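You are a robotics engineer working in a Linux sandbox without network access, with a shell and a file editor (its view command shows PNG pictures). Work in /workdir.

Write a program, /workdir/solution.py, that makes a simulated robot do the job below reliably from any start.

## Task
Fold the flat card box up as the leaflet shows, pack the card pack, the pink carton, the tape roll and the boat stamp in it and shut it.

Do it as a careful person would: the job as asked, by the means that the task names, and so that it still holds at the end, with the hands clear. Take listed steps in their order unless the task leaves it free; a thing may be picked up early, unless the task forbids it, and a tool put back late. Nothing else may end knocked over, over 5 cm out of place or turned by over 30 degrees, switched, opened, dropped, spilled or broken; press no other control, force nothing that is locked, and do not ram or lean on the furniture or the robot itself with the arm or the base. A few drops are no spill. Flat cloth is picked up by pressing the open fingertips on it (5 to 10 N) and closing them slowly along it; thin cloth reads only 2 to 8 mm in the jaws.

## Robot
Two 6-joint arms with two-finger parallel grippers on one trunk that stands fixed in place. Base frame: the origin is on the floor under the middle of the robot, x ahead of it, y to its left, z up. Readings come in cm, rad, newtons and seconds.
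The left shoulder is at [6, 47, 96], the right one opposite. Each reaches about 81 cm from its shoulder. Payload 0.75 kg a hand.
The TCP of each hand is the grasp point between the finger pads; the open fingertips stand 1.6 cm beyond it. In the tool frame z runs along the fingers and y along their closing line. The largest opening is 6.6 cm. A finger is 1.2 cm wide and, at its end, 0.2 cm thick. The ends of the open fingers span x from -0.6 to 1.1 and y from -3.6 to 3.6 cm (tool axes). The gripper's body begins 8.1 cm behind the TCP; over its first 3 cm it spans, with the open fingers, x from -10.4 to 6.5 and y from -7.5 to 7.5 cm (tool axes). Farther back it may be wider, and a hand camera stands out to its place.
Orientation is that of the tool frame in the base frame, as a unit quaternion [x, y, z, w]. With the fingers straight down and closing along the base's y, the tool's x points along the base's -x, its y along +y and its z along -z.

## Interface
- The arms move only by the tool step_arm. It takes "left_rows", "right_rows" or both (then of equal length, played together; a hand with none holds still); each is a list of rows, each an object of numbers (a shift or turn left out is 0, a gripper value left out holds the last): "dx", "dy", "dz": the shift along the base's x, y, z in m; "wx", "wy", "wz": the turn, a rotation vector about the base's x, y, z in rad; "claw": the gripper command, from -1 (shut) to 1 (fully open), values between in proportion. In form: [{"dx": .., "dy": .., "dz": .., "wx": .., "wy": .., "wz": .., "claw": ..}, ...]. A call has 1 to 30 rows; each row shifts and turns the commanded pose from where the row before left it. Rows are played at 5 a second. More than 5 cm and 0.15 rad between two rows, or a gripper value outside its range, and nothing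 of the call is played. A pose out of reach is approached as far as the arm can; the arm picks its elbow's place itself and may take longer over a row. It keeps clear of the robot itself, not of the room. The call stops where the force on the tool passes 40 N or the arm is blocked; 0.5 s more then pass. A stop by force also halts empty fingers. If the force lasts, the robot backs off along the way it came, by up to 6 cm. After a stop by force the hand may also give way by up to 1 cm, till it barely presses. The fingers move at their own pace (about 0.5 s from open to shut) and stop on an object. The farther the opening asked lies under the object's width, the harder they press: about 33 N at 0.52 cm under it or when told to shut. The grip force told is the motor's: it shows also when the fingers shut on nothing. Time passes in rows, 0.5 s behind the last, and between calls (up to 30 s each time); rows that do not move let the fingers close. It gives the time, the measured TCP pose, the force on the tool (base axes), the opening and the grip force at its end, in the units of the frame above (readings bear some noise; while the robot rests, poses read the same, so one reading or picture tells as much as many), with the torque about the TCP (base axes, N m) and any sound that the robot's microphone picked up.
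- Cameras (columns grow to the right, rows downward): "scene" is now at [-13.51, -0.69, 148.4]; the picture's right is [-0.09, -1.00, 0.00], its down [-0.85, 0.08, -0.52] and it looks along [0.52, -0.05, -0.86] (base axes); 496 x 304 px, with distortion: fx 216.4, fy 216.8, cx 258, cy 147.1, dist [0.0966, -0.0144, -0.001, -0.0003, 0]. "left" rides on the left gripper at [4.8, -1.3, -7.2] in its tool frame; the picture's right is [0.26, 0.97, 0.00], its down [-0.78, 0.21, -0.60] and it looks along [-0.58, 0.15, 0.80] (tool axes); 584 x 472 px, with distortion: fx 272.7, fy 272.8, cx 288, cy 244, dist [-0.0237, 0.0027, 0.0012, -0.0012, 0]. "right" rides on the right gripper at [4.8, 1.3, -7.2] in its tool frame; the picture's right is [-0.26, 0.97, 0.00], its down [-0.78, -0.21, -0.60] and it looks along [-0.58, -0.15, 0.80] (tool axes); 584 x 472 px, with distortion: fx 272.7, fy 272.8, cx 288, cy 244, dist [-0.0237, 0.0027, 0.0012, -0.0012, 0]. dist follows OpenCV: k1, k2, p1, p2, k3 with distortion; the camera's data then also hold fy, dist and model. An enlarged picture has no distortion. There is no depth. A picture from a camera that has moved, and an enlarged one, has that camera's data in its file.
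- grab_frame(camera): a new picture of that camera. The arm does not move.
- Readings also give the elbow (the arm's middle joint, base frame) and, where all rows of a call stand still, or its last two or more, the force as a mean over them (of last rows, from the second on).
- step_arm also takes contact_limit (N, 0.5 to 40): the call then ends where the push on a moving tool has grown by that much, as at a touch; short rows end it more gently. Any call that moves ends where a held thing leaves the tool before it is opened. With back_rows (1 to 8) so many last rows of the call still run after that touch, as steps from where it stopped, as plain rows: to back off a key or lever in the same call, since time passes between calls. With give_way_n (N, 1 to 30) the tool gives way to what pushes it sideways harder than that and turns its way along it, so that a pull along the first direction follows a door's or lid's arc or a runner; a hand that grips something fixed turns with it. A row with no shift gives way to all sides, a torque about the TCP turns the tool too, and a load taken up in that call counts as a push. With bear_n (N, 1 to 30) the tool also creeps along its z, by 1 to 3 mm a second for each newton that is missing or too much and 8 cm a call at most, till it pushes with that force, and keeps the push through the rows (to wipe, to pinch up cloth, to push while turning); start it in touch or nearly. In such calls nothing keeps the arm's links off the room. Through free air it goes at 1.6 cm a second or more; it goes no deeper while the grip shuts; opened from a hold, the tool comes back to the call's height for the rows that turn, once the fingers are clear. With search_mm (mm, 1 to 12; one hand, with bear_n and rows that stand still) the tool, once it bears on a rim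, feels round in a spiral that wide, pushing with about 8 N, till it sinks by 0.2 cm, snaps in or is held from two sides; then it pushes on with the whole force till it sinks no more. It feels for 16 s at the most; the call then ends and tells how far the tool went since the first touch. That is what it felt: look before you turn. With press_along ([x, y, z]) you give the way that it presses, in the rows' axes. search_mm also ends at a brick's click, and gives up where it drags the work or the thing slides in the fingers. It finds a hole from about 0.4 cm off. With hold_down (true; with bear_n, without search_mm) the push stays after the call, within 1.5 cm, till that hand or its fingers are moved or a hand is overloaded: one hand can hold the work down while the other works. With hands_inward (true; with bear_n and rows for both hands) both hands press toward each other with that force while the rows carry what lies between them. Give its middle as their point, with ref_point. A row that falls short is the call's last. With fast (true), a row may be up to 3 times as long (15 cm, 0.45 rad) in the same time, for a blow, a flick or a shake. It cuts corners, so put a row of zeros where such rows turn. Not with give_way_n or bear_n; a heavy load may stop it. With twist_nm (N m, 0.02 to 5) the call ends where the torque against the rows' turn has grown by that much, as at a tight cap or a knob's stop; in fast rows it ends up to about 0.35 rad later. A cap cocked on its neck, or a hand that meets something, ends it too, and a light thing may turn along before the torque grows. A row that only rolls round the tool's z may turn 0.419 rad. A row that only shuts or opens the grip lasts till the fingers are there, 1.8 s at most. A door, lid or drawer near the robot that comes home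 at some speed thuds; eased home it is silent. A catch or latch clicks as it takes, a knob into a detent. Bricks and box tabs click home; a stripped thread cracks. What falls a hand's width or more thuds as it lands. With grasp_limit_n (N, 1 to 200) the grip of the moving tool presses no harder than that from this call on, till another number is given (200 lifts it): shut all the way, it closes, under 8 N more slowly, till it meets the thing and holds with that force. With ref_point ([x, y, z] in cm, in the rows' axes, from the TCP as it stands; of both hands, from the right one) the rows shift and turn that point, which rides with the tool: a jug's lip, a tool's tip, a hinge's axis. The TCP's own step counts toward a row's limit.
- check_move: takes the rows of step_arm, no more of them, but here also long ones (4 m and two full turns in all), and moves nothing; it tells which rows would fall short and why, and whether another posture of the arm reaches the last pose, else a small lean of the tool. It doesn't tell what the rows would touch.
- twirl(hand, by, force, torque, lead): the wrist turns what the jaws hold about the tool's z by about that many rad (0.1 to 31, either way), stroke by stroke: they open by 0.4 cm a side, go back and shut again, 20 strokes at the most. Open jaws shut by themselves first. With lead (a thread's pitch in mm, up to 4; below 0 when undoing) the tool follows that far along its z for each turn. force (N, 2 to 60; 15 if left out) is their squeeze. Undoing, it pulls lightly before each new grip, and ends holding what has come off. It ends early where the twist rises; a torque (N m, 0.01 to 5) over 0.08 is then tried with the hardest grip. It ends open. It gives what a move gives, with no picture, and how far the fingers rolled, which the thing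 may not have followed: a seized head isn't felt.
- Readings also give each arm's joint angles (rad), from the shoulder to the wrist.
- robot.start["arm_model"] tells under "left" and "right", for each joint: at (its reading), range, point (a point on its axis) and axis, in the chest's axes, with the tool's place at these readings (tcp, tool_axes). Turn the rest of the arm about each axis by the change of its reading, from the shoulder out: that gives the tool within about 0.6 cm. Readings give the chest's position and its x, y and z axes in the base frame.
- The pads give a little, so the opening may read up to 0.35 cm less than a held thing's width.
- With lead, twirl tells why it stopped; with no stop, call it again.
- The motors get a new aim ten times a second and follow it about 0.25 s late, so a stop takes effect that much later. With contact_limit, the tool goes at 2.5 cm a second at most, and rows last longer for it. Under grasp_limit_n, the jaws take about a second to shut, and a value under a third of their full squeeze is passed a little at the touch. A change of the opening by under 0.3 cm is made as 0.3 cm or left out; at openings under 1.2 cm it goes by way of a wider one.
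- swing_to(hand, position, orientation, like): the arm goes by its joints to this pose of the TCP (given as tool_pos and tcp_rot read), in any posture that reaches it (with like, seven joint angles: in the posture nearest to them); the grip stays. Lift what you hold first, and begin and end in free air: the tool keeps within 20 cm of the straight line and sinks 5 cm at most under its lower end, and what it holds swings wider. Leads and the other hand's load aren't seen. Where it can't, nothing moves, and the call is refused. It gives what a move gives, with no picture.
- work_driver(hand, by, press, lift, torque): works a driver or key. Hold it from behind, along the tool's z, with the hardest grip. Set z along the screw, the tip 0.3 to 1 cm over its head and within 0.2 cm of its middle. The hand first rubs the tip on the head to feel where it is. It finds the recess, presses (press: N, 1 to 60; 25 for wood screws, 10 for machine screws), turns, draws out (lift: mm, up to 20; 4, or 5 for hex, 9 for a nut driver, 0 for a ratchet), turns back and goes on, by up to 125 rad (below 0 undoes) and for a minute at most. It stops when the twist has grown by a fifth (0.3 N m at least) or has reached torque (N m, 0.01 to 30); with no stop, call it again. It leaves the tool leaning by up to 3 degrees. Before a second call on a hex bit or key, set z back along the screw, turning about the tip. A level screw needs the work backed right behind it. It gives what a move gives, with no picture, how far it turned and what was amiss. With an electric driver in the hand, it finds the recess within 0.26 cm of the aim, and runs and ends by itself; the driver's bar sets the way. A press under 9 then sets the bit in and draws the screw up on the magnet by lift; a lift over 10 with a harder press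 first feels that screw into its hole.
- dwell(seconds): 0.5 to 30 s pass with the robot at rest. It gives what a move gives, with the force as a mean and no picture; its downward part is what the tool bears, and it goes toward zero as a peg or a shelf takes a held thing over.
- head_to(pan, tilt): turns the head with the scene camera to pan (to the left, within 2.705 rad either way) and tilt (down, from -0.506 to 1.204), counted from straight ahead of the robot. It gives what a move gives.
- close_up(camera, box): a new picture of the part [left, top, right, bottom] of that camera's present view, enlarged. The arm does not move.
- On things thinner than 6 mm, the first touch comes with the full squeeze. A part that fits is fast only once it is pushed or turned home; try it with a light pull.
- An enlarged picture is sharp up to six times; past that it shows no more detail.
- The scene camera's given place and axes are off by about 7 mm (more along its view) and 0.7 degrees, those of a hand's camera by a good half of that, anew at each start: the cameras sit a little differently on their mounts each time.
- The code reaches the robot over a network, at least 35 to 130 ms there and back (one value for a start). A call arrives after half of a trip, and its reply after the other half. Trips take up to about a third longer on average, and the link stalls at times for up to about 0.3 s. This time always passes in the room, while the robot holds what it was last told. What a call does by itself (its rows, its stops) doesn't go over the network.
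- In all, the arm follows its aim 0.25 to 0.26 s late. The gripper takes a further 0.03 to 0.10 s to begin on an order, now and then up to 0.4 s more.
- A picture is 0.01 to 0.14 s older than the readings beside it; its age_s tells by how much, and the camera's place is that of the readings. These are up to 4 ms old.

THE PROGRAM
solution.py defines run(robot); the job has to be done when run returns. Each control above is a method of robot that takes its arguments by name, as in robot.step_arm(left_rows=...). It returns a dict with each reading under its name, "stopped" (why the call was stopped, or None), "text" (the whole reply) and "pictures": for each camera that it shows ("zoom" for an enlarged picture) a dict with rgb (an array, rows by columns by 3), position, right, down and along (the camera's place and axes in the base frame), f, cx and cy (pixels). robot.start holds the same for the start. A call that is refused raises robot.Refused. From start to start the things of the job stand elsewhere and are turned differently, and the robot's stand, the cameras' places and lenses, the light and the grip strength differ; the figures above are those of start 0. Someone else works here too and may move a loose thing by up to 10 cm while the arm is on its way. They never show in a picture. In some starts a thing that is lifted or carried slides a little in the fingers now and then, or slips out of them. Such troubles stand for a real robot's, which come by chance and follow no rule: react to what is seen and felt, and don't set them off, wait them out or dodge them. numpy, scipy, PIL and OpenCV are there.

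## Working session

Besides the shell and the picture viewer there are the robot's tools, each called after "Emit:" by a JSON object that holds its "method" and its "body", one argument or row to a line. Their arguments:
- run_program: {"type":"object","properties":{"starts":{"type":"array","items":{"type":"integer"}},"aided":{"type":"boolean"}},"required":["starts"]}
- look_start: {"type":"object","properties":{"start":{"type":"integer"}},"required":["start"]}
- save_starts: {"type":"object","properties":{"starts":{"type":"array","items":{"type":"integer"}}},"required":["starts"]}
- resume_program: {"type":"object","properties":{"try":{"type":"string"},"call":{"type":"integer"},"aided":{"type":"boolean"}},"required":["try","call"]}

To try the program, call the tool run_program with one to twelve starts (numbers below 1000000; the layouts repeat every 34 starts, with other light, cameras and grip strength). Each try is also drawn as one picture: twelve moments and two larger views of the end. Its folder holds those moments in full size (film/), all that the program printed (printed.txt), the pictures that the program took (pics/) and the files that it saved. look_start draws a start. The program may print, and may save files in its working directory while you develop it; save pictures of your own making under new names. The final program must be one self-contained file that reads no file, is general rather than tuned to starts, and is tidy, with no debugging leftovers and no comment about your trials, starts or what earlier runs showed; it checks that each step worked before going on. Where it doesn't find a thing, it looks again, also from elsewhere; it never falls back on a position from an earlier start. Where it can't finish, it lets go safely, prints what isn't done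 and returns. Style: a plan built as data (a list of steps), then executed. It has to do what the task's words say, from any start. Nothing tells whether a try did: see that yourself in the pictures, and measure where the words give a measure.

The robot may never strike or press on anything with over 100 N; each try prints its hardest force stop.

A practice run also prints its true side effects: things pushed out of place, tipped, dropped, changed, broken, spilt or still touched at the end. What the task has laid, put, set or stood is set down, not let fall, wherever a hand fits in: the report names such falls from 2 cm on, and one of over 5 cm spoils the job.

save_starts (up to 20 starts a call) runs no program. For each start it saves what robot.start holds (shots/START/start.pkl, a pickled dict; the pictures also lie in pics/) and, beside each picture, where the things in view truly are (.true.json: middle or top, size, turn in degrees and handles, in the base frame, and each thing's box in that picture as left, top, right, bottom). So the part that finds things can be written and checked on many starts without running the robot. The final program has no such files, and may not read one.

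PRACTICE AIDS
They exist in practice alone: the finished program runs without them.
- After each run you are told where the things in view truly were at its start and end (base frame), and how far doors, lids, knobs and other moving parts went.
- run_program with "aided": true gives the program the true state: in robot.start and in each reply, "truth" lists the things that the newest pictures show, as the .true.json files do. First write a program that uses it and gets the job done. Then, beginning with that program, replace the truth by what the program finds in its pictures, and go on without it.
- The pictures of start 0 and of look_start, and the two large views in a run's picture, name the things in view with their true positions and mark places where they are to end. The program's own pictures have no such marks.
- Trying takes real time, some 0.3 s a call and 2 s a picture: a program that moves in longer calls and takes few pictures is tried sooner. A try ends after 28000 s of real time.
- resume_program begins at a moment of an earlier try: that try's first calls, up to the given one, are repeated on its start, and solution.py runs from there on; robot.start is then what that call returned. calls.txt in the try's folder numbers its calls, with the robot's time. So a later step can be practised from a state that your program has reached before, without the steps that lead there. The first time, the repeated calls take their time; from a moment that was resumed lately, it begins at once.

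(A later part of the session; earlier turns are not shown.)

```bash
cd /workdir; cat dev/moves.py dev/looks.py dev/main.py
```

```text
# ---------------------------------------------------------------- plain moves

PARK = {"left": np.array([29.0, 37.0, 96.0]), "right": np.array([28.0, -33.0, 96.0])}
WORK = np.array([35.0, 5.0, TABLE])      # the middle of the place where both hands reach


def natural(hand, point, spin=0.0, more=0.0):
    """Tool axes that lean toward the shoulder only as far as the reach needs, and so many degrees more."""
    back = (hand.arm.shoulder - point) * (1, 1, 0)
    lean = np.clip((np.linalg.norm(back) - 55) * 2.6 + more, 0, 45)
    return leaning(about(UP, spin) @ cross(back, UP), unit(back) * lean)


def park(bot):
    """Both hands go out of the scene camera's way and turn their own cameras to the work; the higher one first, if it can."""
    def go(hand):
        place = PARK[hand.side]
        away = unit((place - WORK) * (1, 1, 0))
        if np.linalg.norm(hand.pose[0] - place) > 3:
            travel(hand, (place, leaning(cross(away, UP), away * 36), OPEN), bot.box)

    lower, higher = sorted(bot.hands, key=lambda hand: hand.pose[0][2])
    with suppress(Trouble):
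        go(higher)
    go(lower)
    go(higher)


def lead(hand, way, step=0.8, free=False):
    """Follow the poses; where the opening changes much, the hand waits for its fingers."""
    poses, width = [], hand.aim[2]
    for pose in way:
        poses += [pose] * (3 if abs(pose[2] - width) > 1.4 else 1)
        width = pose[2]
    if hand.move(poses, step, 0.08, free):
        raise Trouble(f"the {hand.side} hand was stopped")


def seize(hand, way):
    """Follow the poses, the last of which shuts the jaws on card."""
    lead(hand, way)
    if not 0.1 < hand.opening < 1.3:
        raise Trouble(f"the card isn't in the {hand.side} hand's jaws")


def nudge(hand, pose, rows=1):
    """Go to a pose while the jaws work on card, which may slip in them or keep the arm from going all the way."""
    for _ in range(3):
        stopped = hand.move([pose] * (3 if abs(pose[2] - hand.aim[2]) > 1.4 else rows), 0.9, 0.08)
        if not stopped:
            break
        if "held thing" not in stopped and "out of reach" not in stopped:
            raise Trouble(f"the {hand.side} hand was stopped")


def knead(hand, way, rows=2):
    """Follow the poses one by one, each from where the hand has truly got to."""
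    for pose in way:
        nudge(hand, pose, rows)
        hand.resume()


def urge(hand, way, most=0.07):
    """Follow the poses against a resistance: the command runs ahead by what the hand falls short."""
    for pose in way:
        for _ in range(3):
            nudge(hand, pose)
            hand.push = np.clip(hand.push + 0.8 * (hand.arm.joints(*pose[:2]) - hand.q), -most, most)
            if np.linalg.norm(hand.pose[0] - pose[0]) < 0.45:
                break


def urge_both(bot, lefts, rights, most=0.07):
    """As `urge`, for the two hands at once."""
    for goals in zip(lefts, rights):
        goals = dict(zip((bot.left, bot.right), goals))
        for _ in range(3):
            stopped = bot.step({hand: hand.rows(between([hand.aim, goal], 0.6, 0.06)) for hand, goal in goals.items()})
            if stopped and "held thing" not in stopped:
                raise Trouble("the hands were stopped")
            for hand, goal in goals.items():
                hand.push = np.clip(hand.push + 0.8 * (hand.arm.joints(*goal[:2]) - hand.q), -most, most)
            if all(np.linalg.norm(hand.pose[0] - goal[0]) < 0.3 for hand, goal in goals.items()):
                break


def ease(hand):
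    """Take the push out of the command."""
    hand.push, hand.aim = np.zeros(6), (*hand.pose, hand.aim[2])


def settle(hand, pose):
    for _ in range(4):
        lead(hand, [pose], 1.0, True)
        if np.linalg.norm(hand.pose[0] - pose[0]) < 0.15:
            break


def hover(hand, pose, box, height=6.0):
    travel(hand, hand.arm.reined(shifted(pose, UP * height)), box)


def alight(hand, pose):
    lead(hand, [shifted(pose, UP * 2)], 3.0, True)
    settle(hand, pose)


def bear(hand, newtons, direction=-UP, rows=10, **options):
    """Creep on till the fingertips push that hard in this direction."""
    beyond = hand.arm.give(hand.q, direction * (newtons + 3))
    hand.bot.step({hand: STILL * rows}, bear_n=newtons, press_along=unit(beyond).tolist(), **options)
    hand.command = (hand.command[0] + beyond, hand.command[1])


def pin(hand, pose, newtons=14):
    """From above the pose, set the fingertips down and keep them pushing."""
    alight(hand, shifted(pose, UP * 0.6))
    bear(hand, newtons, hold_down=True)


def rise(hand, by=7.0, way=None):
    """Draw the hand off; card that has been caught on a finger may slip from it."""
    p, R = hand.pose
    way = unit(UP - R[:, 2]) if way is None else way
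    poses = [(p + way * d, R, hand.aim[2]) for d in (0.1, 0.5, 1.2)] + [hand.arm.reined((p + way * by, R, hand.aim[2]))]
    if hand.move(poses, 3.0, 0.08, True):
        lead(hand, poses[-1:], 3.0, True)


def draw(bot, ways, newtons):
    """The hands bear on what lies under them and draw it over the table along their ways."""
    for hand, way in ways.items():
        alight(hand, shifted(way[0], UP * 0.6))

    def play(rows):
        if bot.step(rows, bear_n=newtons, press_along=[0, 0, -1]):
            raise Trouble("the hands were stopped")

    play(dict.fromkeys(ways, STILL * 8))
    offs = {hand: hand.pose[0] - way[0][0] for hand, way in ways.items()}
    for first in (1, -1):
        play({hand: hand.rows([shifted(pose, offs[hand]) for pose in way[first:]]) for hand, way in ways.items()})
    for hand in ways:
        rise(hand)


def let_go(bot):
    """Whatever the hands are at: open them a little and draw them up and back, gripping ones first."""
    for hand in sorted(bot.hands, key=lambda hand: -hand.opening):
        p, R = hand.pose
        if p[2] < TABLE + 21:
            ease(hand)
            width, way = min(OPEN, hand.opening + 3), unit(UP - 2 * R[:, 2])
            for pose in [(p, R, width)] * 2 + [(p + way, R, width)] + [hand.arm.reined((p + way * d, R, width)) for d in (4, 8)]:
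                with suppress(Trouble):
                    hand.move([pose, pose], 1.5)


# ---------------------------------------------------------------- looking

HEAD_POSES = [(0.12, 0.97), (0.5, 0.9), (-0.3, 0.9), (0.12, 0.7)]
SEEN = 0.5                  # a fit of the box counts from this agreement on


def scene(bot, points=None, margin=0.0):
    """The scene camera's view with the arms left out; enlarged, if points are given, to these and a margin (cm)."""
    if points is None:
        picture = bot.call("grab_frame", camera="scene")["pictures"]["scene"]
    else:
        pixels, size = bot.wide.project(points), np.array(bot.wide.clear.shape[::-1])
        margin *= bot.wide.f / np.linalg.norm(points.mean(0) - bot.wide.position)
        corners = np.clip(pixels.min(0) - margin, 0, size - 30), np.clip(pixels.max(0) + margin, 30, size)
        picture = bot.call("close_up", camera="scene", box=[int(c) for c in np.concatenate(corners)])["pictures"]["zoom"]
    view = View(picture)
    view.position, view.axes = view.position + bot.scene_shift, bot.scene_turn @ view.axes
    for hand in bot.hands:
        view.hide_spheres(hand.balls)
    if points is None:
        bot.wide = view
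    return view


def hide_box(view, box):
    for name in PANELS:
        R, t = box.place(name)
        view.hide(PANELS[name][3] @ R.T + t, int(1.2 * view.f / np.linalg.norm(box.middle - view.position)) + 1)
    return view


def note_room(bot):
    """Note the table's edge and all that is not the box."""
    view = hide_box(scene(bot), bot.box)
    if not bot.board_home:
        bot.inward, bot.edge = table_edge(view)
    bot.things = clutter(view, bot.inward, bot.edge)


def find_blank(bot):
    for pan, tilt in HEAD_POSES:
        bot.call("head_to", pan=pan, tilt=tilt)
        bot.scene_shift, bot.scene_turn = np.zeros(3), np.eye(3)
        box = search_box(scene(bot), Box(WORK + UP * CARD / 2, np.eye(3)), 30, range(0, 360, 4))
        view = scene(bot, box.dots(), 5)
        box = refine([view], box, (), (12, 8, 5, 3, 3))
        log('   blank', box.middle, box.yaw, agreement([view], box))  # dbg
        if agreement([view], box) > 0.45:
            return box
    raise Trouble("the flat box is nowhere to be seen")


def survey(bot):
    """Find the blank, and learn from pictures of it how the arms and the cameras truly stand."""
    park(bot)
    first = bot.box = find_blank(bot)
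    note_room(bot)
    shots = []
    for hand in bot.hands:
        for pose in viewpoints(hand, first, 8):
            with suppress(Trouble):
                travel(hand, pose, first)
                shots.append(Shot(hand))
        park(bot)
    view = scene(bot, first.dots(), 5)
    box, agreeing = fit_hands(bot.hands, shots, first)
    keep_data('shots', [(s.hand.side, s.picture, s.reading, s.opening, s.other) for s in shots], first)  # dbg
    if agreeing < 5 or agreement([view], first) < 0.45:
        raise Trouble("the pictures of the flat box don't agree")
    position, axes = view.position, view.axes
    fit_camera(view, box, (30, 20, 12, 6, 4, 3, 3), (0.9, 0.015))
    if agreement([view], box) < SEEN:
        raise Trouble("the scene camera doesn't bear the hands' cameras out")
    bot.box, bot.scene_shift, bot.scene_turn = box, view.position - position, view.axes @ axes.T
    note_room(bot)
    bot.board_home = find_board(bot)


def views_of(bot, boxes, margin):
    return [scene(bot, np.vstack([box.dots() for box in boxes]), margin)] + [Shot(hand).view() for hand in bot.hands]


def look(bot, guesses, loose):
    """Find the box anew. The first guess is what is expected; the loose creases may have changed."""
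    if bot.clicks >= 2 and "front wall" not in loose:
        guesses, loose = [guess.folded(ROLLED) for guess in guesses], [name for name in loose if name not in ROLLED]
    if not attempt(bot, park):
        park(bot)
    starts = guesses
    for margin in (3, 8, 12, 12):
        views = views_of(bot, starts, margin)
        box = fit_box(views, starts, loose)
        note_look(bot, views, starts, loose, box)  # dbg
        if agreement(views, box) <= SEEN:
            wide = scene(bot)
            starts = [search_box(wide, guess, 18, range(-90, 91, 4)) for guess in guesses + [guesses[0].folded(box.angles)]]
        elif min(np.linalg.norm(box.middle - start.middle) for start in starts) > margin:
            starts = [guess.moved(box.middle, box.yaw) for guess in guesses] + [box]
        else:
            bot.box = box.folded(ROLLED) if bot.clicks >= 2 and box.angles["front wall"] > 70 else box
            return
    raise Trouble("the box is not to be made out")


def glance(bot, guess):
    """The half-shut box as it shows past the hands that are at work on it."""
    views, loose = views_of(bot, [guess], 3), ("back wall", "lid", "lid flap")
    box = fit_box(views, [guess], loose)
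    note_look(bot, views, [guess], loose, box)  # dbg
    if agreement(views, box) < 0.42 or np.linalg.norm(box.middle - guess.middle) > 2:
        raise Trouble("the box has moved")
    if box.angles["back wall"] < 80 or not 52 < box.angles["lid"] < 76:
        raise Trouble("the lid isn't half shut")
    return box


def confirm(bot):
    """With the hands on their way: is the box still where it was seen?"""
    views = views_of(bot, [bot.box], 3)
    log('   confirm %.2f' % agreement(views, bot.box))  # dbg
    if agreement(views, bot.box) < 0.42:
        raise Trouble("the box has moved")


def find_board(bot):
    view = hide_box(scene(bot), bot.box)
    if bot.board:
        score, board = search_board(view, bot.board.foot, 22, bot.board.yaw + np.arange(-44, 45, 2))
    else:
        score, board = search_board(view, WORK + (15, -10, 0), 30, np.arange(0, 180, 2))
    log('   board %.2f' % score, board.foot, board.yaw)  # dbg
    if score < 0.2:
        raise Trouble("the board with the goods is not to be seen")
    bot.board = board
    return board


def find_good(bot, name):
    """Look for a thing on and about the board, then about the box, then from above with the hands' cameras."""
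    park(bot)
    board, best = find_board(bot), (-np.inf,)
    for hand, around in [(None, board.foot), (None, bot.box.middle), (bot.right, board.foot), (bot.left, bot.box.middle)]:
        if hand:
            above = np.r_[around[:2], TABLE + 20] + 8 * unit((hand.arm.shoulder - around) * (1, 1, 0))
            travel(hand, (above, natural(hand, above), OPEN), bot.box)
        view = Shot(hand).view() if hand else scene(bot, around[None], 23)
        best = max(best, search_good(view, name, around, 20, board), key=lambda found: found[0])
        note_good(bot, view, *best)  # dbg
        if best[0] > 0.78:
            return best[1]
    if best[0] < 0.6:
        raise Trouble(f"the {name} is nowhere to be seen")
    return best[1]


def seen_again(hand, good):
    """A thing as it shows now, with the hand above it, near where it is thought to be."""
    views = Shot(hand).view(5), scene(hand.bot, good.foot[None], 8)
    sightings = [sighted(view, good) for view in views]
    for view, (score, seen) in zip(views, sightings): note_good(hand.bot, view, score, seen)  # dbg
    score, seen = max(sightings, key=lambda sighting: sighting[0])
    if score < 0.55 or np.abs(seen.foot - good.foot).max() > 1.3:
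        raise Trouble(f"the {good.name} isn't where it should be")
    return seen


# ---------------------------------------------------------------- the plan

# Where the box stands for a step: its middle's distance from the table's edge and along it, and its yaw from the edge.
Station = namedtuple("Station", "inset along yaw play")
EAR_OVER_EDGE = Station(7.8, 19.0, -7, 1.0)
SIDES_ON_TABLE = Station(12.0, 19.5, -5, 2.0)
SQUARE = Station(15.5, 21.0, -10, 2.0)
ASKEW = Station(19.0, 19.0, 86, 2.0)
FRONT_OVER_EDGE = Station(10.5, 23.5, 23, 1.5)
FACING = Station(11.5, 23.3, 28, 2.5)

NEAR_BY = [(a, b, c) for a in (-2, 2) for b in (-4, 0, 4) for c in (-12, 0, 12)]

# `shapes` are the angles that a step may leave, the wanted ones first; `check` tells whether it has worked.
Step = namedtuple("Step", "what station action arguments shapes loose check")
SIDES, LID = ("right side", "left side"), ("back wall", "lid")
SPRUNG = [dict(zip(FRONT, angles)) for angles in ((50, 42, 62), (48, 48, 5))]
HEMMED = [dict(zip(FRONT, angles)) for angles in ((1, 52, 3), (20, 20, 1))]
SHUT = [dict(zip(LID + ("lid flap",), angles)) for angles in ((88, 89, 89), (77, 54, 70), (46, 45, 60), (46, 20, 55))]


def reached(**least):
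    return lambda bot: all(bot.box.angles[name.replace("_", " ")] > angle for name, angle in least.items())


def folding(what, station, action, side, name, rest, least, loose, *more):
    return Step(f"{what} the {name}", station, action, (side, name, *more), [{name: rest}], loose + (name,), reached(**{name: least}))


def standing(side):
    name, ears = side + " side", (side + " front ear", side + " back ear")
    return Step("stand up the " + name, SQUARE, press_side, (side, name), [{name: 86, **dict.fromkeys(ears, -36)}], SIDES + ears, reached(**{name: 76}))


def packing(name):
    return Step(f"pack the {name}", FACING, pack, (name,), [{}], (), lambda bot: name in bot.done)


def lid_down(bot, short):
    back, lid = (bot.box.angles[name] for name in LID)
    return back > 86 - short / 2 and back + lid > 180 - short


PLAN = [
    Step("lift the right side", EAR_OVER_EDGE, start_side, (), [{"right side": 50}], SIDES[:1], reached(right_side=35)),
    Step("lift the left side", SIDES_ON_TABLE, start_left_side, (), [{"left side": 25}], SIDES, reached(left_side=13)),
    *map(standing, ("right", "left")),
    folding("fold in", SQUARE, fold_ear, "right", "right front ear", 90, 72, SIDES),
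    folding("fold in", SQUARE, fold_ear, "left", "left back ear", 90, 72, SIDES),
    folding("fold in", ASKEW, fold_ear, "right", "left front ear", 90, 72, SIDES),
    folding("fold in", ASKEW, fold_ear, "left", "right back ear", 90, 72, SIDES),
    Step("crease the front wall's top", FRONT_OVER_EDGE, push_front, (hem_stroke,), HEMMED, FRONT, lambda bot: sum(bot.box.angles[name] for name in FRONT) > 40),
    Step("lift the front wall", FRONT_OVER_EDGE, hoist_front, (), [{"front wall": 25}], FRONT, reached(front_wall=14)),
    Step("stand up the front wall", FRONT_OVER_EDGE, push_front, (stand_stroke,), [{"front wall": 44}], FRONT, reached(front_wall=33)),
    Step("roll the front wall and lock its tabs", FRONT_OVER_EDGE, roll_front, (), [ROLLED] + SPRUNG,
         ("front wall", "inner wall") + SIDES, lambda bot: bot.clicks >= 2 and bot.box.angles["front wall"] > 70),
    Step("raise the back wall", FACING, raise_back, (), [{"back wall": 29, "lid": 19}], LID, reached(back_wall=18)),
    folding("bend", FACING, bend, "left", "left lid wing", 68, 50, LID, 130),
    folding("bend", FACING, bend, "left", "right lid wing", 68, 50, LID, 130),
    folding("crease", FACING, crease, "left", "left lid wing", 92, 82, LID),
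    folding("crease", FACING, crease, "left", "right lid wing", 92, 82, LID),
    folding("bend", FACING, bend, "left", "lid flap", 58, 45, LID, 120),
    Step("draw the board with the goods nearer", FACING, fetch_board, (), [{}], (), lambda bot: board_reach(bot, bot.board.foot) < 55),
    *map(packing, GOODS),
    Step("put the board back", None, return_board, (), [{}], (), board_is_home),
    Step("shut the lid", FACING, shut, (), SHUT, LID + ("lid flap",), lambda bot: lid_down(bot, 20)),
    Step("press the lid home", None, press_lid, (), [{"back wall": 90, "lid": 90}], LID, lambda bot: "lid" in bot.done and lid_down(bot, 6)),
]


def effort(bot, step, box):
    """What a step would cost with the box standing so."""
    try:
        return next(step.action(bot, box, *step.arguments))
    except Trouble:
        return np.inf


def best_stand(bot, step):
    """The box at the step's station, or near it where the hands have more room; and what the step costs there."""
    along, (inset, place, yaw, _) = cross(bot.inward, UP), step.station
    best, least = None, (np.inf, np.inf)
    for far, more in ((0, [(0, 0, 0)]), (0.1, np.r_[np.diag((2, 2.5, 10)), -np.diag((2, 2.5, 10))]), (0.2, NEAR_BY)):
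        if least[0] < far + 0.45:
            break
        for a, b, c in more:
            middle = bot.inward * (bot.edge + inset + a * (step.station is not EAR_OVER_EDGE)) + along * (place + b) + UP * (TABLE + CARD / 2)
            box = fitted_in(bot, bot.box.moved(middle, np.degrees(np.arctan2(along[1], along[0])) + yaw + c))
            cost = effort(bot, step, box)
            if best is None or cost + far < least[0]:
                best, least = box, (cost + far, cost)
    return best, least[1]


def bring(bot, step):
    """Move the box to where the step can be done."""
    for _ in range(7):
        box, (goal, cost) = bot.box, best_stand(bot, step)
        off = max(np.linalg.norm(goal.middle - box.middle), abs(wrapped(goal.yaw - box.yaw)) / 4)
        if off < 0.7 or off < step.station.play and effort(bot, step, box) < max(0.6, cost + 0.2):
            return
        log('  bring', goal.middle[:2], round(goal.yaw), 'cost %.2f' % cost)  # dbg
        attempt(bot, carry if max(box.angles[name] for name in SIDES) > 35 else slide, goal)
        look(bot, [goal, box], SIDES)
        note_room(bot)


def work(bot, step):
    """An action first yields what it will cost, and then goes on to do its work."""
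    list(step.action(bot, bot.box, *step.arguments))


def attempt(bot, action, *arguments):
    """Do something; if it goes wrong, get the hands clear and say what happened."""
    try:
        action(bot, *arguments)
    except (Trouble, bot.robot.Refused) as trouble:
        print(f"Letting go: {trouble}.")
        log('  TROUBLE', trouble)  # dbg
        let_go(bot)
        return False
    return True


def perform(bot, step, tries=6):
    for _ in range(tries):
        if step.check(bot):
            return
        log('STEP', step.what, bot.n)  # dbg
        if step.station:
            bring(bot, step)
        attempt(bot, work, step)
        look(bot, [bot.box.folded(shape) for shape in step.shapes] + [bot.box] * any(step.shapes), step.loose)
    if not step.check(bot):
        raise Trouble("it has failed again and again")


def run(robot):
    bot, left_to_do = Bot(robot, robot.start["arm_model"]), list(PLAN)
    try:
        if not any(attempt(bot, survey) for _ in range(3)):
            raise Trouble("the flat box can't be measured")
        while left_to_do:
            perform(bot, left_to_do[0])
            left_to_do.pop(0)
        print("The box is folded, packed and shut.")
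    except (Trouble, robot.Refused) as trouble:
        let_go(bot)
        print(f"Stopped: {trouble}. Not done: " + "; ".join(step.what for step in left_to_do))
```

```bash
cd /workdir; cat dev/core.py dev/box.py dev/plan.py
```

```text
from collections import namedtuple
from contextlib import suppress

import cv2
import numpy as np
from scipy.spatial.distance import cdist
from scipy.spatial.transform import Rotation

UP = np.array([0.0, 0.0, 1.0])
TABLE = 74.0                # height of the table top
DECK_X, DECK_Z = 17.5, 82.5  # front edge and top of the robot's own deck
TIP = 1.6                   # the fingertips stand this far beyond the TCP
OPEN = 6.6
STILL = [{"dx": 0.0}]
NOWHERE = np.array([[0.0, 0.0, 500.0]])


class Trouble(Exception):
    """A step could not be done as planned."""


def unit(v):
    v = np.asarray(v, float)
    return v / np.linalg.norm(v)


def turn(vector):
    return cv2.Rodrigues(np.asarray(vector, float))[0]


def rotvec(R):
    return Rotation.from_matrix(R).as_rotvec()


def about(axis, degrees):
    return turn(unit(axis) * np.radians(degrees))


def heading(degrees):
    return np.array([np.cos(np.radians(degrees)), np.sin(np.radians(degrees)), 0])


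def wrapped(degrees, period=360):
    return (degrees + period / 2) % period - period / 2


def cross(a, b):
    return np.array([a[1] * b[2] - a[2] * b[1], a[2] * b[0] - a[0] * b[2], a[0] * b[1] - a[1] * b[0]])


def frame(z, y):
    """Tool axes with the fingers along z and the closing line as near to y as may be."""
    z = unit(z)
    y = unit(np.asarray(y, float) - z * np.dot(y, z))
    return np.stack([cross(y, z), y, z], 1)


class Arm:
    """Closed-form kinematics, elbow up and wrist bent one way only.

    Joints: heading, upper arm's elevation, elbow bend, forearm roll, wrist bend, tool roll.
    `errors` holds the joints' offsets, then the shift and the tilt of the arm's foot.
    """
    LOW = np.array([-3.0, 0.165, 0.12, -3.0, 0.2, -3.0])
    HIGH = np.array([3.0, 2.9, 2.85, 3.0, 2.15, 3.0])
    STIFFNESS = np.array([250, 250, 280, 150, 200, 150])    # N m per rad

    def __init__(self, shoulder, lengths, errors=np.zeros(11)):
        self.upper, self.fore, self.hand = lengths
        self.offsets, self.shoulder, self.foot = errors[:6], shoulder + errors[6:9], turn(np.r_[errors[9:11], 0])

    @staticmethod
    def axes(heading, elevation):
        c, s, ce, se = np.cos(heading), np.sin(heading), np.cos(elevation), np.sin(elevation)
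        return np.array([[ce * c, ce * s, se], [-s, c, 0], [-se * c, -se * s, ce]])

    def joints(self, p, R):
        _, y, z = R.T @ self.foot
        a, b, w = self.upper, self.fore, (p - self.shoulder) @ self.foot - z * self.hand
        d, heading, slope = np.linalg.norm(w), np.arctan2(w[1], w[0]), np.arctan2(w[2], np.hypot(w[0], w[1]))
        up, down = np.arccos(np.clip([(a * a + d * d - b * b) / (2 * a * d), (b * b + d * d - a * a) / (2 * b * d)], -1, 1))
        f, s, n = self.axes(heading, slope - down)
        roll, bend = np.arctan2(z @ s, -z @ n), np.arccos(min(1.0, z @ f))
        pin = s * np.cos(roll) + n * np.sin(roll)
        return np.array([heading, slope + up, up + down, roll, bend, np.arctan2(cross(pin, y) @ z, pin @ y)]) - self.offsets

    def links(self, q):
        """Elbow, wrist, TCP and tool axes."""
        q = q + self.offsets
        elbow = self.shoulder + self.upper * self.foot @ self.axes(q[0], q[1])[0]
        f, s, n = self.axes(q[0], q[1] - q[2]) @ self.foot.T
        z = np.cos(q[4]) * f + np.sin(q[4]) * (s * np.sin(q[3]) - n * np.cos(q[3]))
        pin = s * np.cos(q[3]) + n * np.sin(q[3])
        y = pin * np.cos(q[5]) + cross(z, pin) * np.sin(q[5])
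        wrist = elbow + self.fore * f
        return elbow, wrist, wrist + self.hand * z, np.array([cross(y, z), y, z]).T

    def pose(self, q):
        return self.links(q)[2:]

    def give(self, q, force):
        """How far (cm) the command has to lie beyond the fingertips for them to push with this force (N)."""
        def tips(q):
            p, R = self.pose(q)
            return p + TIP * R[:, 2]
        J = np.array([(tips(q + d) - tips(q)) / 0.1 for d in np.eye(6) * 1e-3]).T
        return 100 * J @ (J.T @ force / self.STIFFNESS)

    def reined(self, pose):
        """The pose, drawn level toward the shoulder if it would stretch the arm too far."""
        p, R, width = pose
        w = p - R[:, 2] * self.hand - self.shoulder
        beyond = np.hypot(*w[:2]) - np.sqrt(max(0, (self.upper + self.fore - 1.0) ** 2 - w[2] ** 2))
        return p - max(0, beyond) * unit(w * (1, 1, 0)), R, width

    def slack(self, q):
        return min((q - self.LOW).min(), (self.HIGH - q).min())

    def balls(self, q, width):
        """Spheres (x, y, z, radius) round the gripper and forearm; the first two are the fingertips."""
        elbow, wrist, p, R = self.links(q)
        half = width / 2
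        tool = np.array([(0, s * (half + y), z, r) for y, z, r in
                         ((0.3, 0.8, 0.6), (0.7, -1.2, 1.0), (1.2, -3.6, 1.6), (1.1, -6.3, 1.8)) for s in (-1, 1)]
                        + [(-0.3, y, -9.4, 2.3) for y in (-5.6, -2.8, 0, 2.8, 5.6)]
                        + [(-5, 0, -11, 2.2), (-8.3, 0, -10.6, 2.9), (5, 0, -8.3, 1.9), (6, 0, -11, 2.3),
                           (0, 0, -13, 3), (0, 0, -17, 3)])
        tool[:, :3] = p + tool[:, :3] @ R.T
        return np.vstack([tool] + [np.r_[wrist + (elbow - wrist) * t, 3.5] for t in np.linspace(0, 1, 6)])


def between(way, step, swing):
    """Poses along straight legs through the waypoints (position, axes, opening)."""
    for (p, R, w), (goal, G, w1) in zip(way, way[1:]):
        shift, spin = goal - p, rotvec(G @ R.T)
        n = int(max(1, np.ceil(np.linalg.norm(shift) / step), np.ceil(np.linalg.norm(spin) / swing)))
        for t in np.arange(1, n + 1) / n:
            yield p + shift * t, turn(spin * t) @ R, w + (w1 - w) * t


class Hand:
    """One arm with its gripper.

    `motors` is the arm as it is read and commanded, `arm` as it truly stands.
    Commands lead the wanted pose by the joints' friction and sag, and by `push` against a resistance.
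    """

    def __init__(self, bot, side, model):
        self.bot, self.side = bot, side
        points = np.vstack([model["point"][1::2], model["tcp"]]) + bot.last["chest position"]
        self.build = points[0], np.linalg.norm(np.diff(points, axis=0), axis=1)
        self.motors = self.arm = Arm(*self.build)
        self.errors = np.zeros(17)
        self.sag = np.radians([0, 0.9, -0.5, 0, 0, 0])
        self.band = np.radians([0.15, 0.7, 0.35, 0.2, 0.25, 0.2])
        self.doubt = np.array([np.diag(np.radians([0.3, band]) ** 2) for band in (0.1, 0.25, 0.15, 0.1, 0.1, 0.1)])
        self.restart()
        self.learnt_at = self.q

    def correct(self, errors):
        """Take these errors of the arm (11) and of its camera's mount (6) into account from now on."""
        self.errors, self.arm = errors, Arm(*self.build, errors)
        self.aim = (*self.pose, self.aim[2])

    def restart(self):
        """Go on from the measured pose after a call that has moved the command by itself."""
        self.aim, self.play, self.push, self.lost = (*self.pose, self.opening), np.zeros(6), np.zeros(6), True
        self.command = self.motors.pose(self.q + self.sag)

    def resume(self):
        """Take the measured pose for the commanded one, so that the next move makes up for what is missing."""
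        self.aim, self.lost = (*self.pose, self.aim[2]), True
        self.command = self.motors.pose(self.q + self.sag + self.band * self.play + self.push)

    @property
    def reading(self):
        last = self.bot.last
        return np.array(last[self.side + "_tool_pos"], float), Rotation.from_quat(last[self.side + "_tcp_rot"]).as_matrix()

    @property
    def q(self):
        return self.motors.joints(*self.reading)

    @property
    def pose(self):
        return self.arm.pose(self.q)

    @property
    def balls(self):
        return self.arm.balls(self.q, self.opening)

    @property
    def opening(self):
        return self.bot.last[self.side + "_gripper_width"]

    @property
    def grip(self):
        return self.bot.last[self.side + "_finger_force"]

    @property
    def force(self):
        return np.array(self.bot.last[self.side + "_force"], float)

    def rows(self, poses):
        """The rows that lead through these poses; the hand takes it that they will be played."""
        q, (c, C), play, rows = self.arm.joints(*self.aim[:2]), self.command, self.play, []
        for p, R, width in poses:
            goal = self.arm.joints(p, R)
            if self.arm.slack(goal) < min(0, self.arm.slack(q)) - 0.05 or np.abs(goal - q).max() > 1.0:
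                raise Trouble(f"the {self.side} arm can't get to {np.round(p)}")
            play, q = np.clip(play + (goal - q) / 0.002, -1, 1), goal
            a, A = self.motors.pose(q + self.band * play + self.sag + self.push)
            d = np.r_[(a - c) / 100, rotvec(A @ C.T)]
            n = int(np.ceil(max(np.linalg.norm(d[:3]) / 0.049, np.linalg.norm(d[3:]) / 0.147, 1e-6)))
            row = dict(zip(("dx", "dy", "dz", "wx", "wy", "wz"), map(float, d / n)))
            rows += [dict(row, claw=float(np.clip(2 * width / OPEN - 1, -1, 1)))] * n
            c, C = a, A
        self.command, self.aim, self.play = (c, C), (p, R, width), play
        return rows

    def play_rows(self, poses, free):
        if free:
            self.push = np.zeros(6)
        rows = self.rows(poses)
        for i in range(0, len(rows), 30):
            stopped = self.bot.step({self: rows[i:i + 30]})
            if stopped:
                return stopped
        if free:
            self.learn()
        return None

    def learn(self):
        """Update sag and friction band of each joint from where a move through free air has ended."""
        q = self.q
        if self.lost or np.abs(self.motors.joints(*self.command) - q).max() > 0.1:
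            self.command, self.lost = self.motors.pose(q + self.sag + self.band * self.play), False
        self.doubt[:, 0, 0] += np.radians(0.05 + 1.0 * np.abs(q - self.learnt_at).max()) ** 2
        h = np.c_[np.ones(6), self.play]
        gain = np.einsum("jab,jb->ja", self.doubt, h)
        gain /= (gain * h).sum(1, keepdims=True) + np.radians(0.12) ** 2
        lead = self.motors.joints(*self.command) - q
        self.band = np.clip(self.band + gain[:, 1] * (lead - self.sag - self.band * self.play), 0, np.radians(1.3))
        self.sag = lead - self.band * self.play
        self.doubt -= np.einsum("ja,jb,jbc->jac", gain, h, self.doubt)
        self.aim, self.learnt_at = (*self.pose, self.aim[2]), q

    def move(self, way, step=3.0, swing=0.11, free=False):
        """Straight legs through the waypoints; returns why it was stopped, if it was."""
        return self.play_rows(between([self.aim] + list(way), step, swing), free)


class Bot:
    """The robot, and what it has found out about the room."""

    def __init__(self, robot, models):
        self.robot, self.last, self.clicks = robot, robot.start, 0
        self.hands = self.left, self.right = [Hand(self, side, models[side]) for side in ("left", "right")]
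        self.wide, self.scene_shift, self.scene_turn = None, np.zeros(3), np.eye(3)
        self.inward, self.edge, self.things = UP, 0.0, NOWHERE
        self.box = self.board = self.board_home = None
        self.done = set()

    def other(self, hand):
        return self.left if hand is self.right else self.right

    def call(self, name, **arguments):
        reply = getattr(self.robot, name)(**arguments)
        if "left_tool_pos" in reply:
            self.last = reply
        self.clicks += reply.get("text", "").count("click")
        return reply

    def step(self, rows, **options):
        """Play each hand's rows together; returns why they were cut short, if they were."""
        count = max(map(len, rows.values()))
        reply = self.call("step_arm", **{hand.side + "_rows": part + STILL * (count - len(part)) for hand, part in rows.items()}, **options)
        stopped = reply["stopped"] or next((key for key in reply if "out of reach" in key), None)
        if stopped or options:
            for hand in rows:
                hand.restart()
        return stopped


# ---------------------------------------------------------------- the card box

CARD = 0.28                 # thickness of the card
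HALF_U, HALF_V, WALL = 8.65, 6.66, 4.32


def oblong(u0, u1, v0, v1):
    return [(u0, v0), (u1, v0), (u1, v1), (u0, v1)]


def blank():
    """Panels of the flat blank: parent, a point of the crease, outward direction and outline.

    u runs along the front wall to the right, v from the front wall to the lid.
    """
    tab = [(-8.0, -15.85), (-6.35, -15.85), (-6.35, -16.15), (-2.9, -16.15), (-2.9, -15.85)]
    panels = {
        "floor": (None, (0, 0), (0, 0), oblong(-HALF_U, HALF_U, -HALF_V, HALF_V)),
        "front wall": ("floor", (0, -HALF_V), (0, -1), oblong(-8.75, 8.75, -10.96, -HALF_V)),
        "wall top": ("front wall", (0, -10.96), (0, -1), oblong(-8.3, 8.3, -11.64, -10.96)),
        "inner wall": ("wall top", (0, -11.64), (0, -1),
                       [(-8.3, -11.64)] + tab + [(-u, v) for u, v in tab[::-1]] + [(8.3, -11.64)]),
        "back wall": ("floor", (0, HALF_V), (0, 1), oblong(-HALF_U, HALF_U, HALF_V, 10.98)),
        "lid": ("back wall", (0, 10.98), (0, 1), oblong(-8.21, 8.21, 10.98, 23.25)),
        "lid flap": ("lid", (0, 23.25), (0, 1), [(-7.75, 23.25), (7.75, 23.25), (6.55, 26.7), (-6.55, 26.7)]),
    }
    right = {
        "side": ("floor", (HALF_U, 0), (1, 0), oblong(HALF_U, 12.98, -6.31, 6.31)),
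        "front ear": ("side", (10.85, -6.31), (0, -1),
                      [(8.93, -6.31), (8.93, -12), (11.8, -12), (12.78, -10), (12.78, -6.31)]),
        "back ear": ("side", (10.85, 6.31), (0, 1),
                     [(8.93, 6.31), (12.78, 6.31), (12.78, 9.4), (11.8, 11.35), (8.93, 11.35)]),
        "lid wing": ("lid", (8.21, 17.1), (1, 0), [(8.21, 11.6), (8.9, 11.8), (9.6, 12.3), (10.3, 13.05), (11.0, 14.2),
                                                   (11.7, 15.5), (11.7, 21.3), (8.21, 22.6)]),
    }
    for hand, sign in (("right", 1), ("left", -1)):
        for name, (parent, crease, out, outline) in right.items():
            panels[f"{hand} {name}"] = (f"{hand} side" if parent == "side" else parent, (sign * crease[0], crease[1]),
                                        (sign * out[0], out[1]), [(sign * u, v) for u, v in outline][::sign])
    return {name: (parent, np.r_[crease, 0.0], np.r_[out, 0.0], np.c_[outline, np.zeros(len(outline))])
            for name, (parent, crease, out, outline) in panels.items()}


PANELS = blank()
CREASES = [name for name in PANELS if name != "floor"]
# the angles that the locked front wall keeps
ROLLED = {"front wall": 89, "wall top": 86, "inner wall": 94, "right side": 89, "left side": 89, "right front ear": 89.5, "left front ear": 89.5}


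def spread(outline, step):
    """Points over a panel and along its rim."""
    low, high = outline.min(0), outline.max(0)
    grid = [(u, v) for u in np.arange(low[0] + step / 2, high[0], step) for v in np.arange(low[1] + step / 2, high[1], step)]
    inner = [(u, v, 0) for u, v in grid if cv2.pointPolygonTest(outline[:, :2].astype(np.float32), (u, v), False) > 0]
    rim = [a + (b - a) * t for a, b in zip(outline, np.roll(outline, -1, 0))
           for t in np.arange(0, 1, step / max(step, np.linalg.norm(b - a)))]
    return np.array(inner + rim)


DOTS = {name: spread(panel[3], 1.5) for name, panel in PANELS.items()}


class Box:
    """Where the floor's middle is, how its axes lie, and the angle of each crease in degrees."""

    def __init__(self, middle, axes, angles=None):
        self.middle, self.axes = np.array(middle, float), np.array(axes, float)
        self.angles = dict(dict.fromkeys(CREASES, 0.0), **(angles or {}))

    @property
    def yaw(self):
        return np.degrees(np.arctan2(self.axes[1, 0], self.axes[0, 0]))

    def folded(self, angles):
        return Box(self.middle, self.axes, dict(self.angles, **angles))

    def moved(self, middle, yaw):
        return Box(middle, about(UP, yaw), self.angles)

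    def place(self, name):
        """Rotation and shift that take a panel's points from the flat blank to the room."""
        parent, crease, out, _ = PANELS[name]
        if parent is None:
            return self.axes, self.middle
        R, t = self.place(parent)
        F = about(cross(out, UP), self.angles[name])
        return R @ F, t + R @ (crease - F @ crease)

    def point(self, name, u, v, w=0.0):
        R, t = self.place(name)
        return R @ (u, v, w) + t

    def hinge(self, name):
        """The crease's middle, the way the panel would point unfolded, and the way it folds to."""
        parent, crease, out, _ = PANELS[name]
        R, t = self.place(parent)
        return R @ crease + t, R @ out, R[:, 2]

    def dots(self, names=PANELS):
        return np.vstack([DOTS[name] @ R.T + t for name in names for R, t in [self.place(name)]])


# ---------------------------------------------------------------- choosing and reaching poses

CHOSE = []  # dbg
FINGERS = 8                 # the first spheres of an arm are those of its fingers


def leaning(closing, lean=(0, 0, 0)):
    """Tool axes: fingers down, then the wrist leant along `lean`, whose length is in degrees."""
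    R, degrees = frame(-UP, closing), np.linalg.norm(lean)
    return about(cross(UP, lean), degrees) @ R if degrees > 1e-6 else R


def at(point, R, width=0.0, finger=0):
    """The pose that has the fingertips' middle, or with finger = 1 or -1 that fingertip, at the point."""
    return point - R @ (0, finger * width / 2, TIP), R, width


def shifted(pose, shift):
    return pose[0] + shift, pose[1], pose[2]


def gap_to_dots(balls, dots):
    return cdist(balls[:, :3], dots).min(1) - balls[:, 3]


def crowding(balls, others):
    gaps = cdist(balls[:, :3], others[:, :3]) - balls[:, 3:] - others[:, 3]
    return max(0.0, 1 - (gaps.min() - 1.0) / 3.0)


class Keep:
    """Points of the box to keep off: all of them with the gripper's body, those that stand up with the fingers too.

    The fingers may touch the panels named in `worked`.
    """

    def __init__(self, boxes, worked=(), goods=()):
        self.body = np.vstack([box.dots() for box in boxes if box] + [NOWHERE])
        rest = np.vstack([box.dots([name]) for box in boxes if box for name in PANELS if name not in worked] + [NOWHERE])
        self.fingers = np.vstack([rest[rest[:, 2] > TABLE + 2.2]] + [good.dots() for good in goods])


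def off_deck(balls):
    return (np.hypot(np.maximum(0, balls[:, 0] - DECK_X), np.maximum(0, balls[:, 2] - DECK_Z)) - balls[:, 3]).min()


def strain(hand, pose, keep, aloft=False):
    """How cramped a pose is (0 is free, 1 touches the room, the box or a joint's end), and the arm's spheres."""
    bot = hand.bot
    q = hand.arm.joints(*pose[:2])
    balls = hand.arm.balls(q, pose[2])
    z, r, deck = balls[:, 2], balls[:, 3], off_deck(balls) - 1.0
    if deck < 5:
        deck = min(deck, off_deck(hand.motors.balls(q, pose[2])) - 1.9)   # the robot's own guard goes by the motors
    body = slice(0 if aloft else FINGERS, None)
    beside = np.maximum(0, bot.edge - balls[:, :3] @ bot.inward)
    gaps = [(hand.arm.slack(q), 0.3),
            (deck, 1.6),
            ((np.hypot(beside, np.maximum(0, z - TABLE)) - r)[body].min() - 0.3, 1.5),
            ((beside - r)[z < TABLE - 0.2].min(initial=9), 1.2),
            (gap_to_dots(balls[body], bot.things).min() - 0.5, 2.0),
            (gap_to_dots(balls[body], keep.body).min(), 1.5),
            (gap_to_dots(balls[:FINGERS], keep.fingers).min(), 1.2)]
    hand.why = int(np.argmax([1 - gap / wanted for gap, wanted in gaps]))  # dbg
    return max(max(0.0, 1 - gap / wanted) for gap, wanted in gaps), balls


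def rate(hand, make, settings, keep):
    """The workable settings of a stroke, best first: (cost, setting, spheres swept).

    `settings` holds pairs of an extra cost and the arguments with which `make` gives the stroke's poses.
    """
    rated = []
    why = [0] * 8  # dbg
    for extra, setting in settings:
        worst, swept, q0 = 0.0, [], None
        for pose in make(*setting):
            q = hand.arm.joints(*pose[:2])
            cramped, balls = strain(hand, pose, keep)
            worst, q0 = max(worst, cramped, 0 if q0 is None else np.abs(q - q0).max() - 1.2), q
            swept.append(balls)
            if worst >= 1:
                why[hand.why if cramped >= 1 else 7] += 1  # dbg
                break
        else:
            rated.append((extra + worst ** 2, setting, np.vstack(swept)))
    if not rated: CHOSE[:] = 'none fits', hand.side, why  # dbg
    return sorted(rated, key=lambda r: r[0])


def best_pair(firsts, seconds):
    """The least cost, and the settings for it, at which two hands can work and keep apart."""
    best, least = None, np.inf
    for a in firsts:
        for b in seconds:
            if a[0] + b[0] >= least:
                break
            crowded = crowding(a[2], b[2])
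            if crowded < 1 and a[0] + b[0] + crowded ** 2 < least:
                best, least = (a[1], b[1]), a[0] + b[0] + crowded ** 2
                parts = (a[0], b[0], crowded)  # dbg
    if best is None:
        raise Trouble("there is no room for the hands")
    CHOSE[:] = np.array(parts), best  # dbg
    return least, *best


def choose(hand, make, settings, keep):
    """The best setting of a stroke while the other hand stays where it is."""
    return best_pair(rate(hand, make, settings, keep), [(0, None, hand.bot.other(hand).balls)])[1]


def travel(hand, goal, box):
    """Through free air to the goal, by the shortest of a few routes that keeps clear."""
    arm, width = hand.arm, goal[2]
    q0, q1 = arm.joints(*hand.aim[:2]), arm.joints(*goal[:2])

    def raised(q, by):
        return q + by * np.array([0, 1, -0.3 * (q[2] > 0.6), 0, 0, 0])

    def drawn_in(q):
        return np.r_[q[0], 1.7, 2.0, 0, 1.25, (q0[5] + q1[5]) / 2]

    routes = [[]] + [[raised(q0, by), raised(q1, by)] for by in (0.1, 0.2, 0.35)]
    routes += [[raised(q0, by), drawn_in(q0), drawn_in(q1), raised(q1, by)] for by in (0.1, 0.3)]
    if abs(q1[0] - q0[0]) > 0.9:
        routes = routes[-2:]
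    best, least = None, np.inf
    others, keep = hand.bot.other(hand).balls, Keep([box])

    def cramped(pose):
        own, balls = strain(hand, pose, keep, aloft=True)
        return max(own, crowding(balls, others))

    floor = max(0.3, *(cramped((*arm.pose(q), width)) for q in (q0, q1)))
    for route in routes:
        stops, poses = [q0] + route + [q1], []
        for a, b in zip(stops, stops[1:]):
            n = int(max(1, np.abs(b - a) @ [1, 0.7, 0.7, 0.7, 0.7, 0.7] / 0.13, abs(b[0] - a[0]) / 0.07))
            poses += [(*arm.pose(a + (b - a) * t), width) for t in np.arange(1, n + 1) / n]
        worst = max(map(cramped, poses))
        if worst < least:
            best, least = poses, worst
        if worst <= floor + 0.1:
            break
    if least > max(1.0, floor + 0.1):
        raise Trouble(f"the {hand.side} hand finds no free way")
    if hand.play_rows(best, True):
        raise Trouble(f"the {hand.side} hand met something on its way")


def leeway(bot, box):
    """How far (cm) the box is from the deck, from the other things, and from tipping off the table."""
    dots = box.dots()
    raised = dots[dots[:, 2] > TABLE + 2.6]
    return min(raised[:, 0].min(initial=99) - DECK_X - 0.3, cdist(dots[:, :2], bot.things[:, :2]).min() - 0.8,
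               box.middle @ bot.inward - bot.edge - 4)


def fitted_in(bot, box):
    """The box shifted as little as will give it room."""
    shifts = sorted((np.array([x, y, 0.0]) for x in range(-5, 6) for y in range(-5, 8)), key=np.linalg.norm)
    best, least = None, np.inf
    for shift in shifts:
        if np.linalg.norm(shift) >= least:
            break
        moved = Box(box.middle + shift, box.axes, box.angles)
        cost = np.linalg.norm(shift) + 8 * max(0, 1.0 - leeway(bot, moved))
        if cost < least:
            best, least = moved, cost
    return best


def passage(bot, box, middle, yaw):
    """States of the box on a clear way over the table to that place."""
    spin = wrapped(yaw - box.yaw)
    count = int(max(abs(spin) / 12, np.linalg.norm(middle - box.middle) / 4)) + 1
    return [box] + [fitted_in(bot, box.moved(box.middle + (middle - box.middle) * t, box.yaw + spin * t))
                    for t in np.arange(1, count + 1) / count]
```

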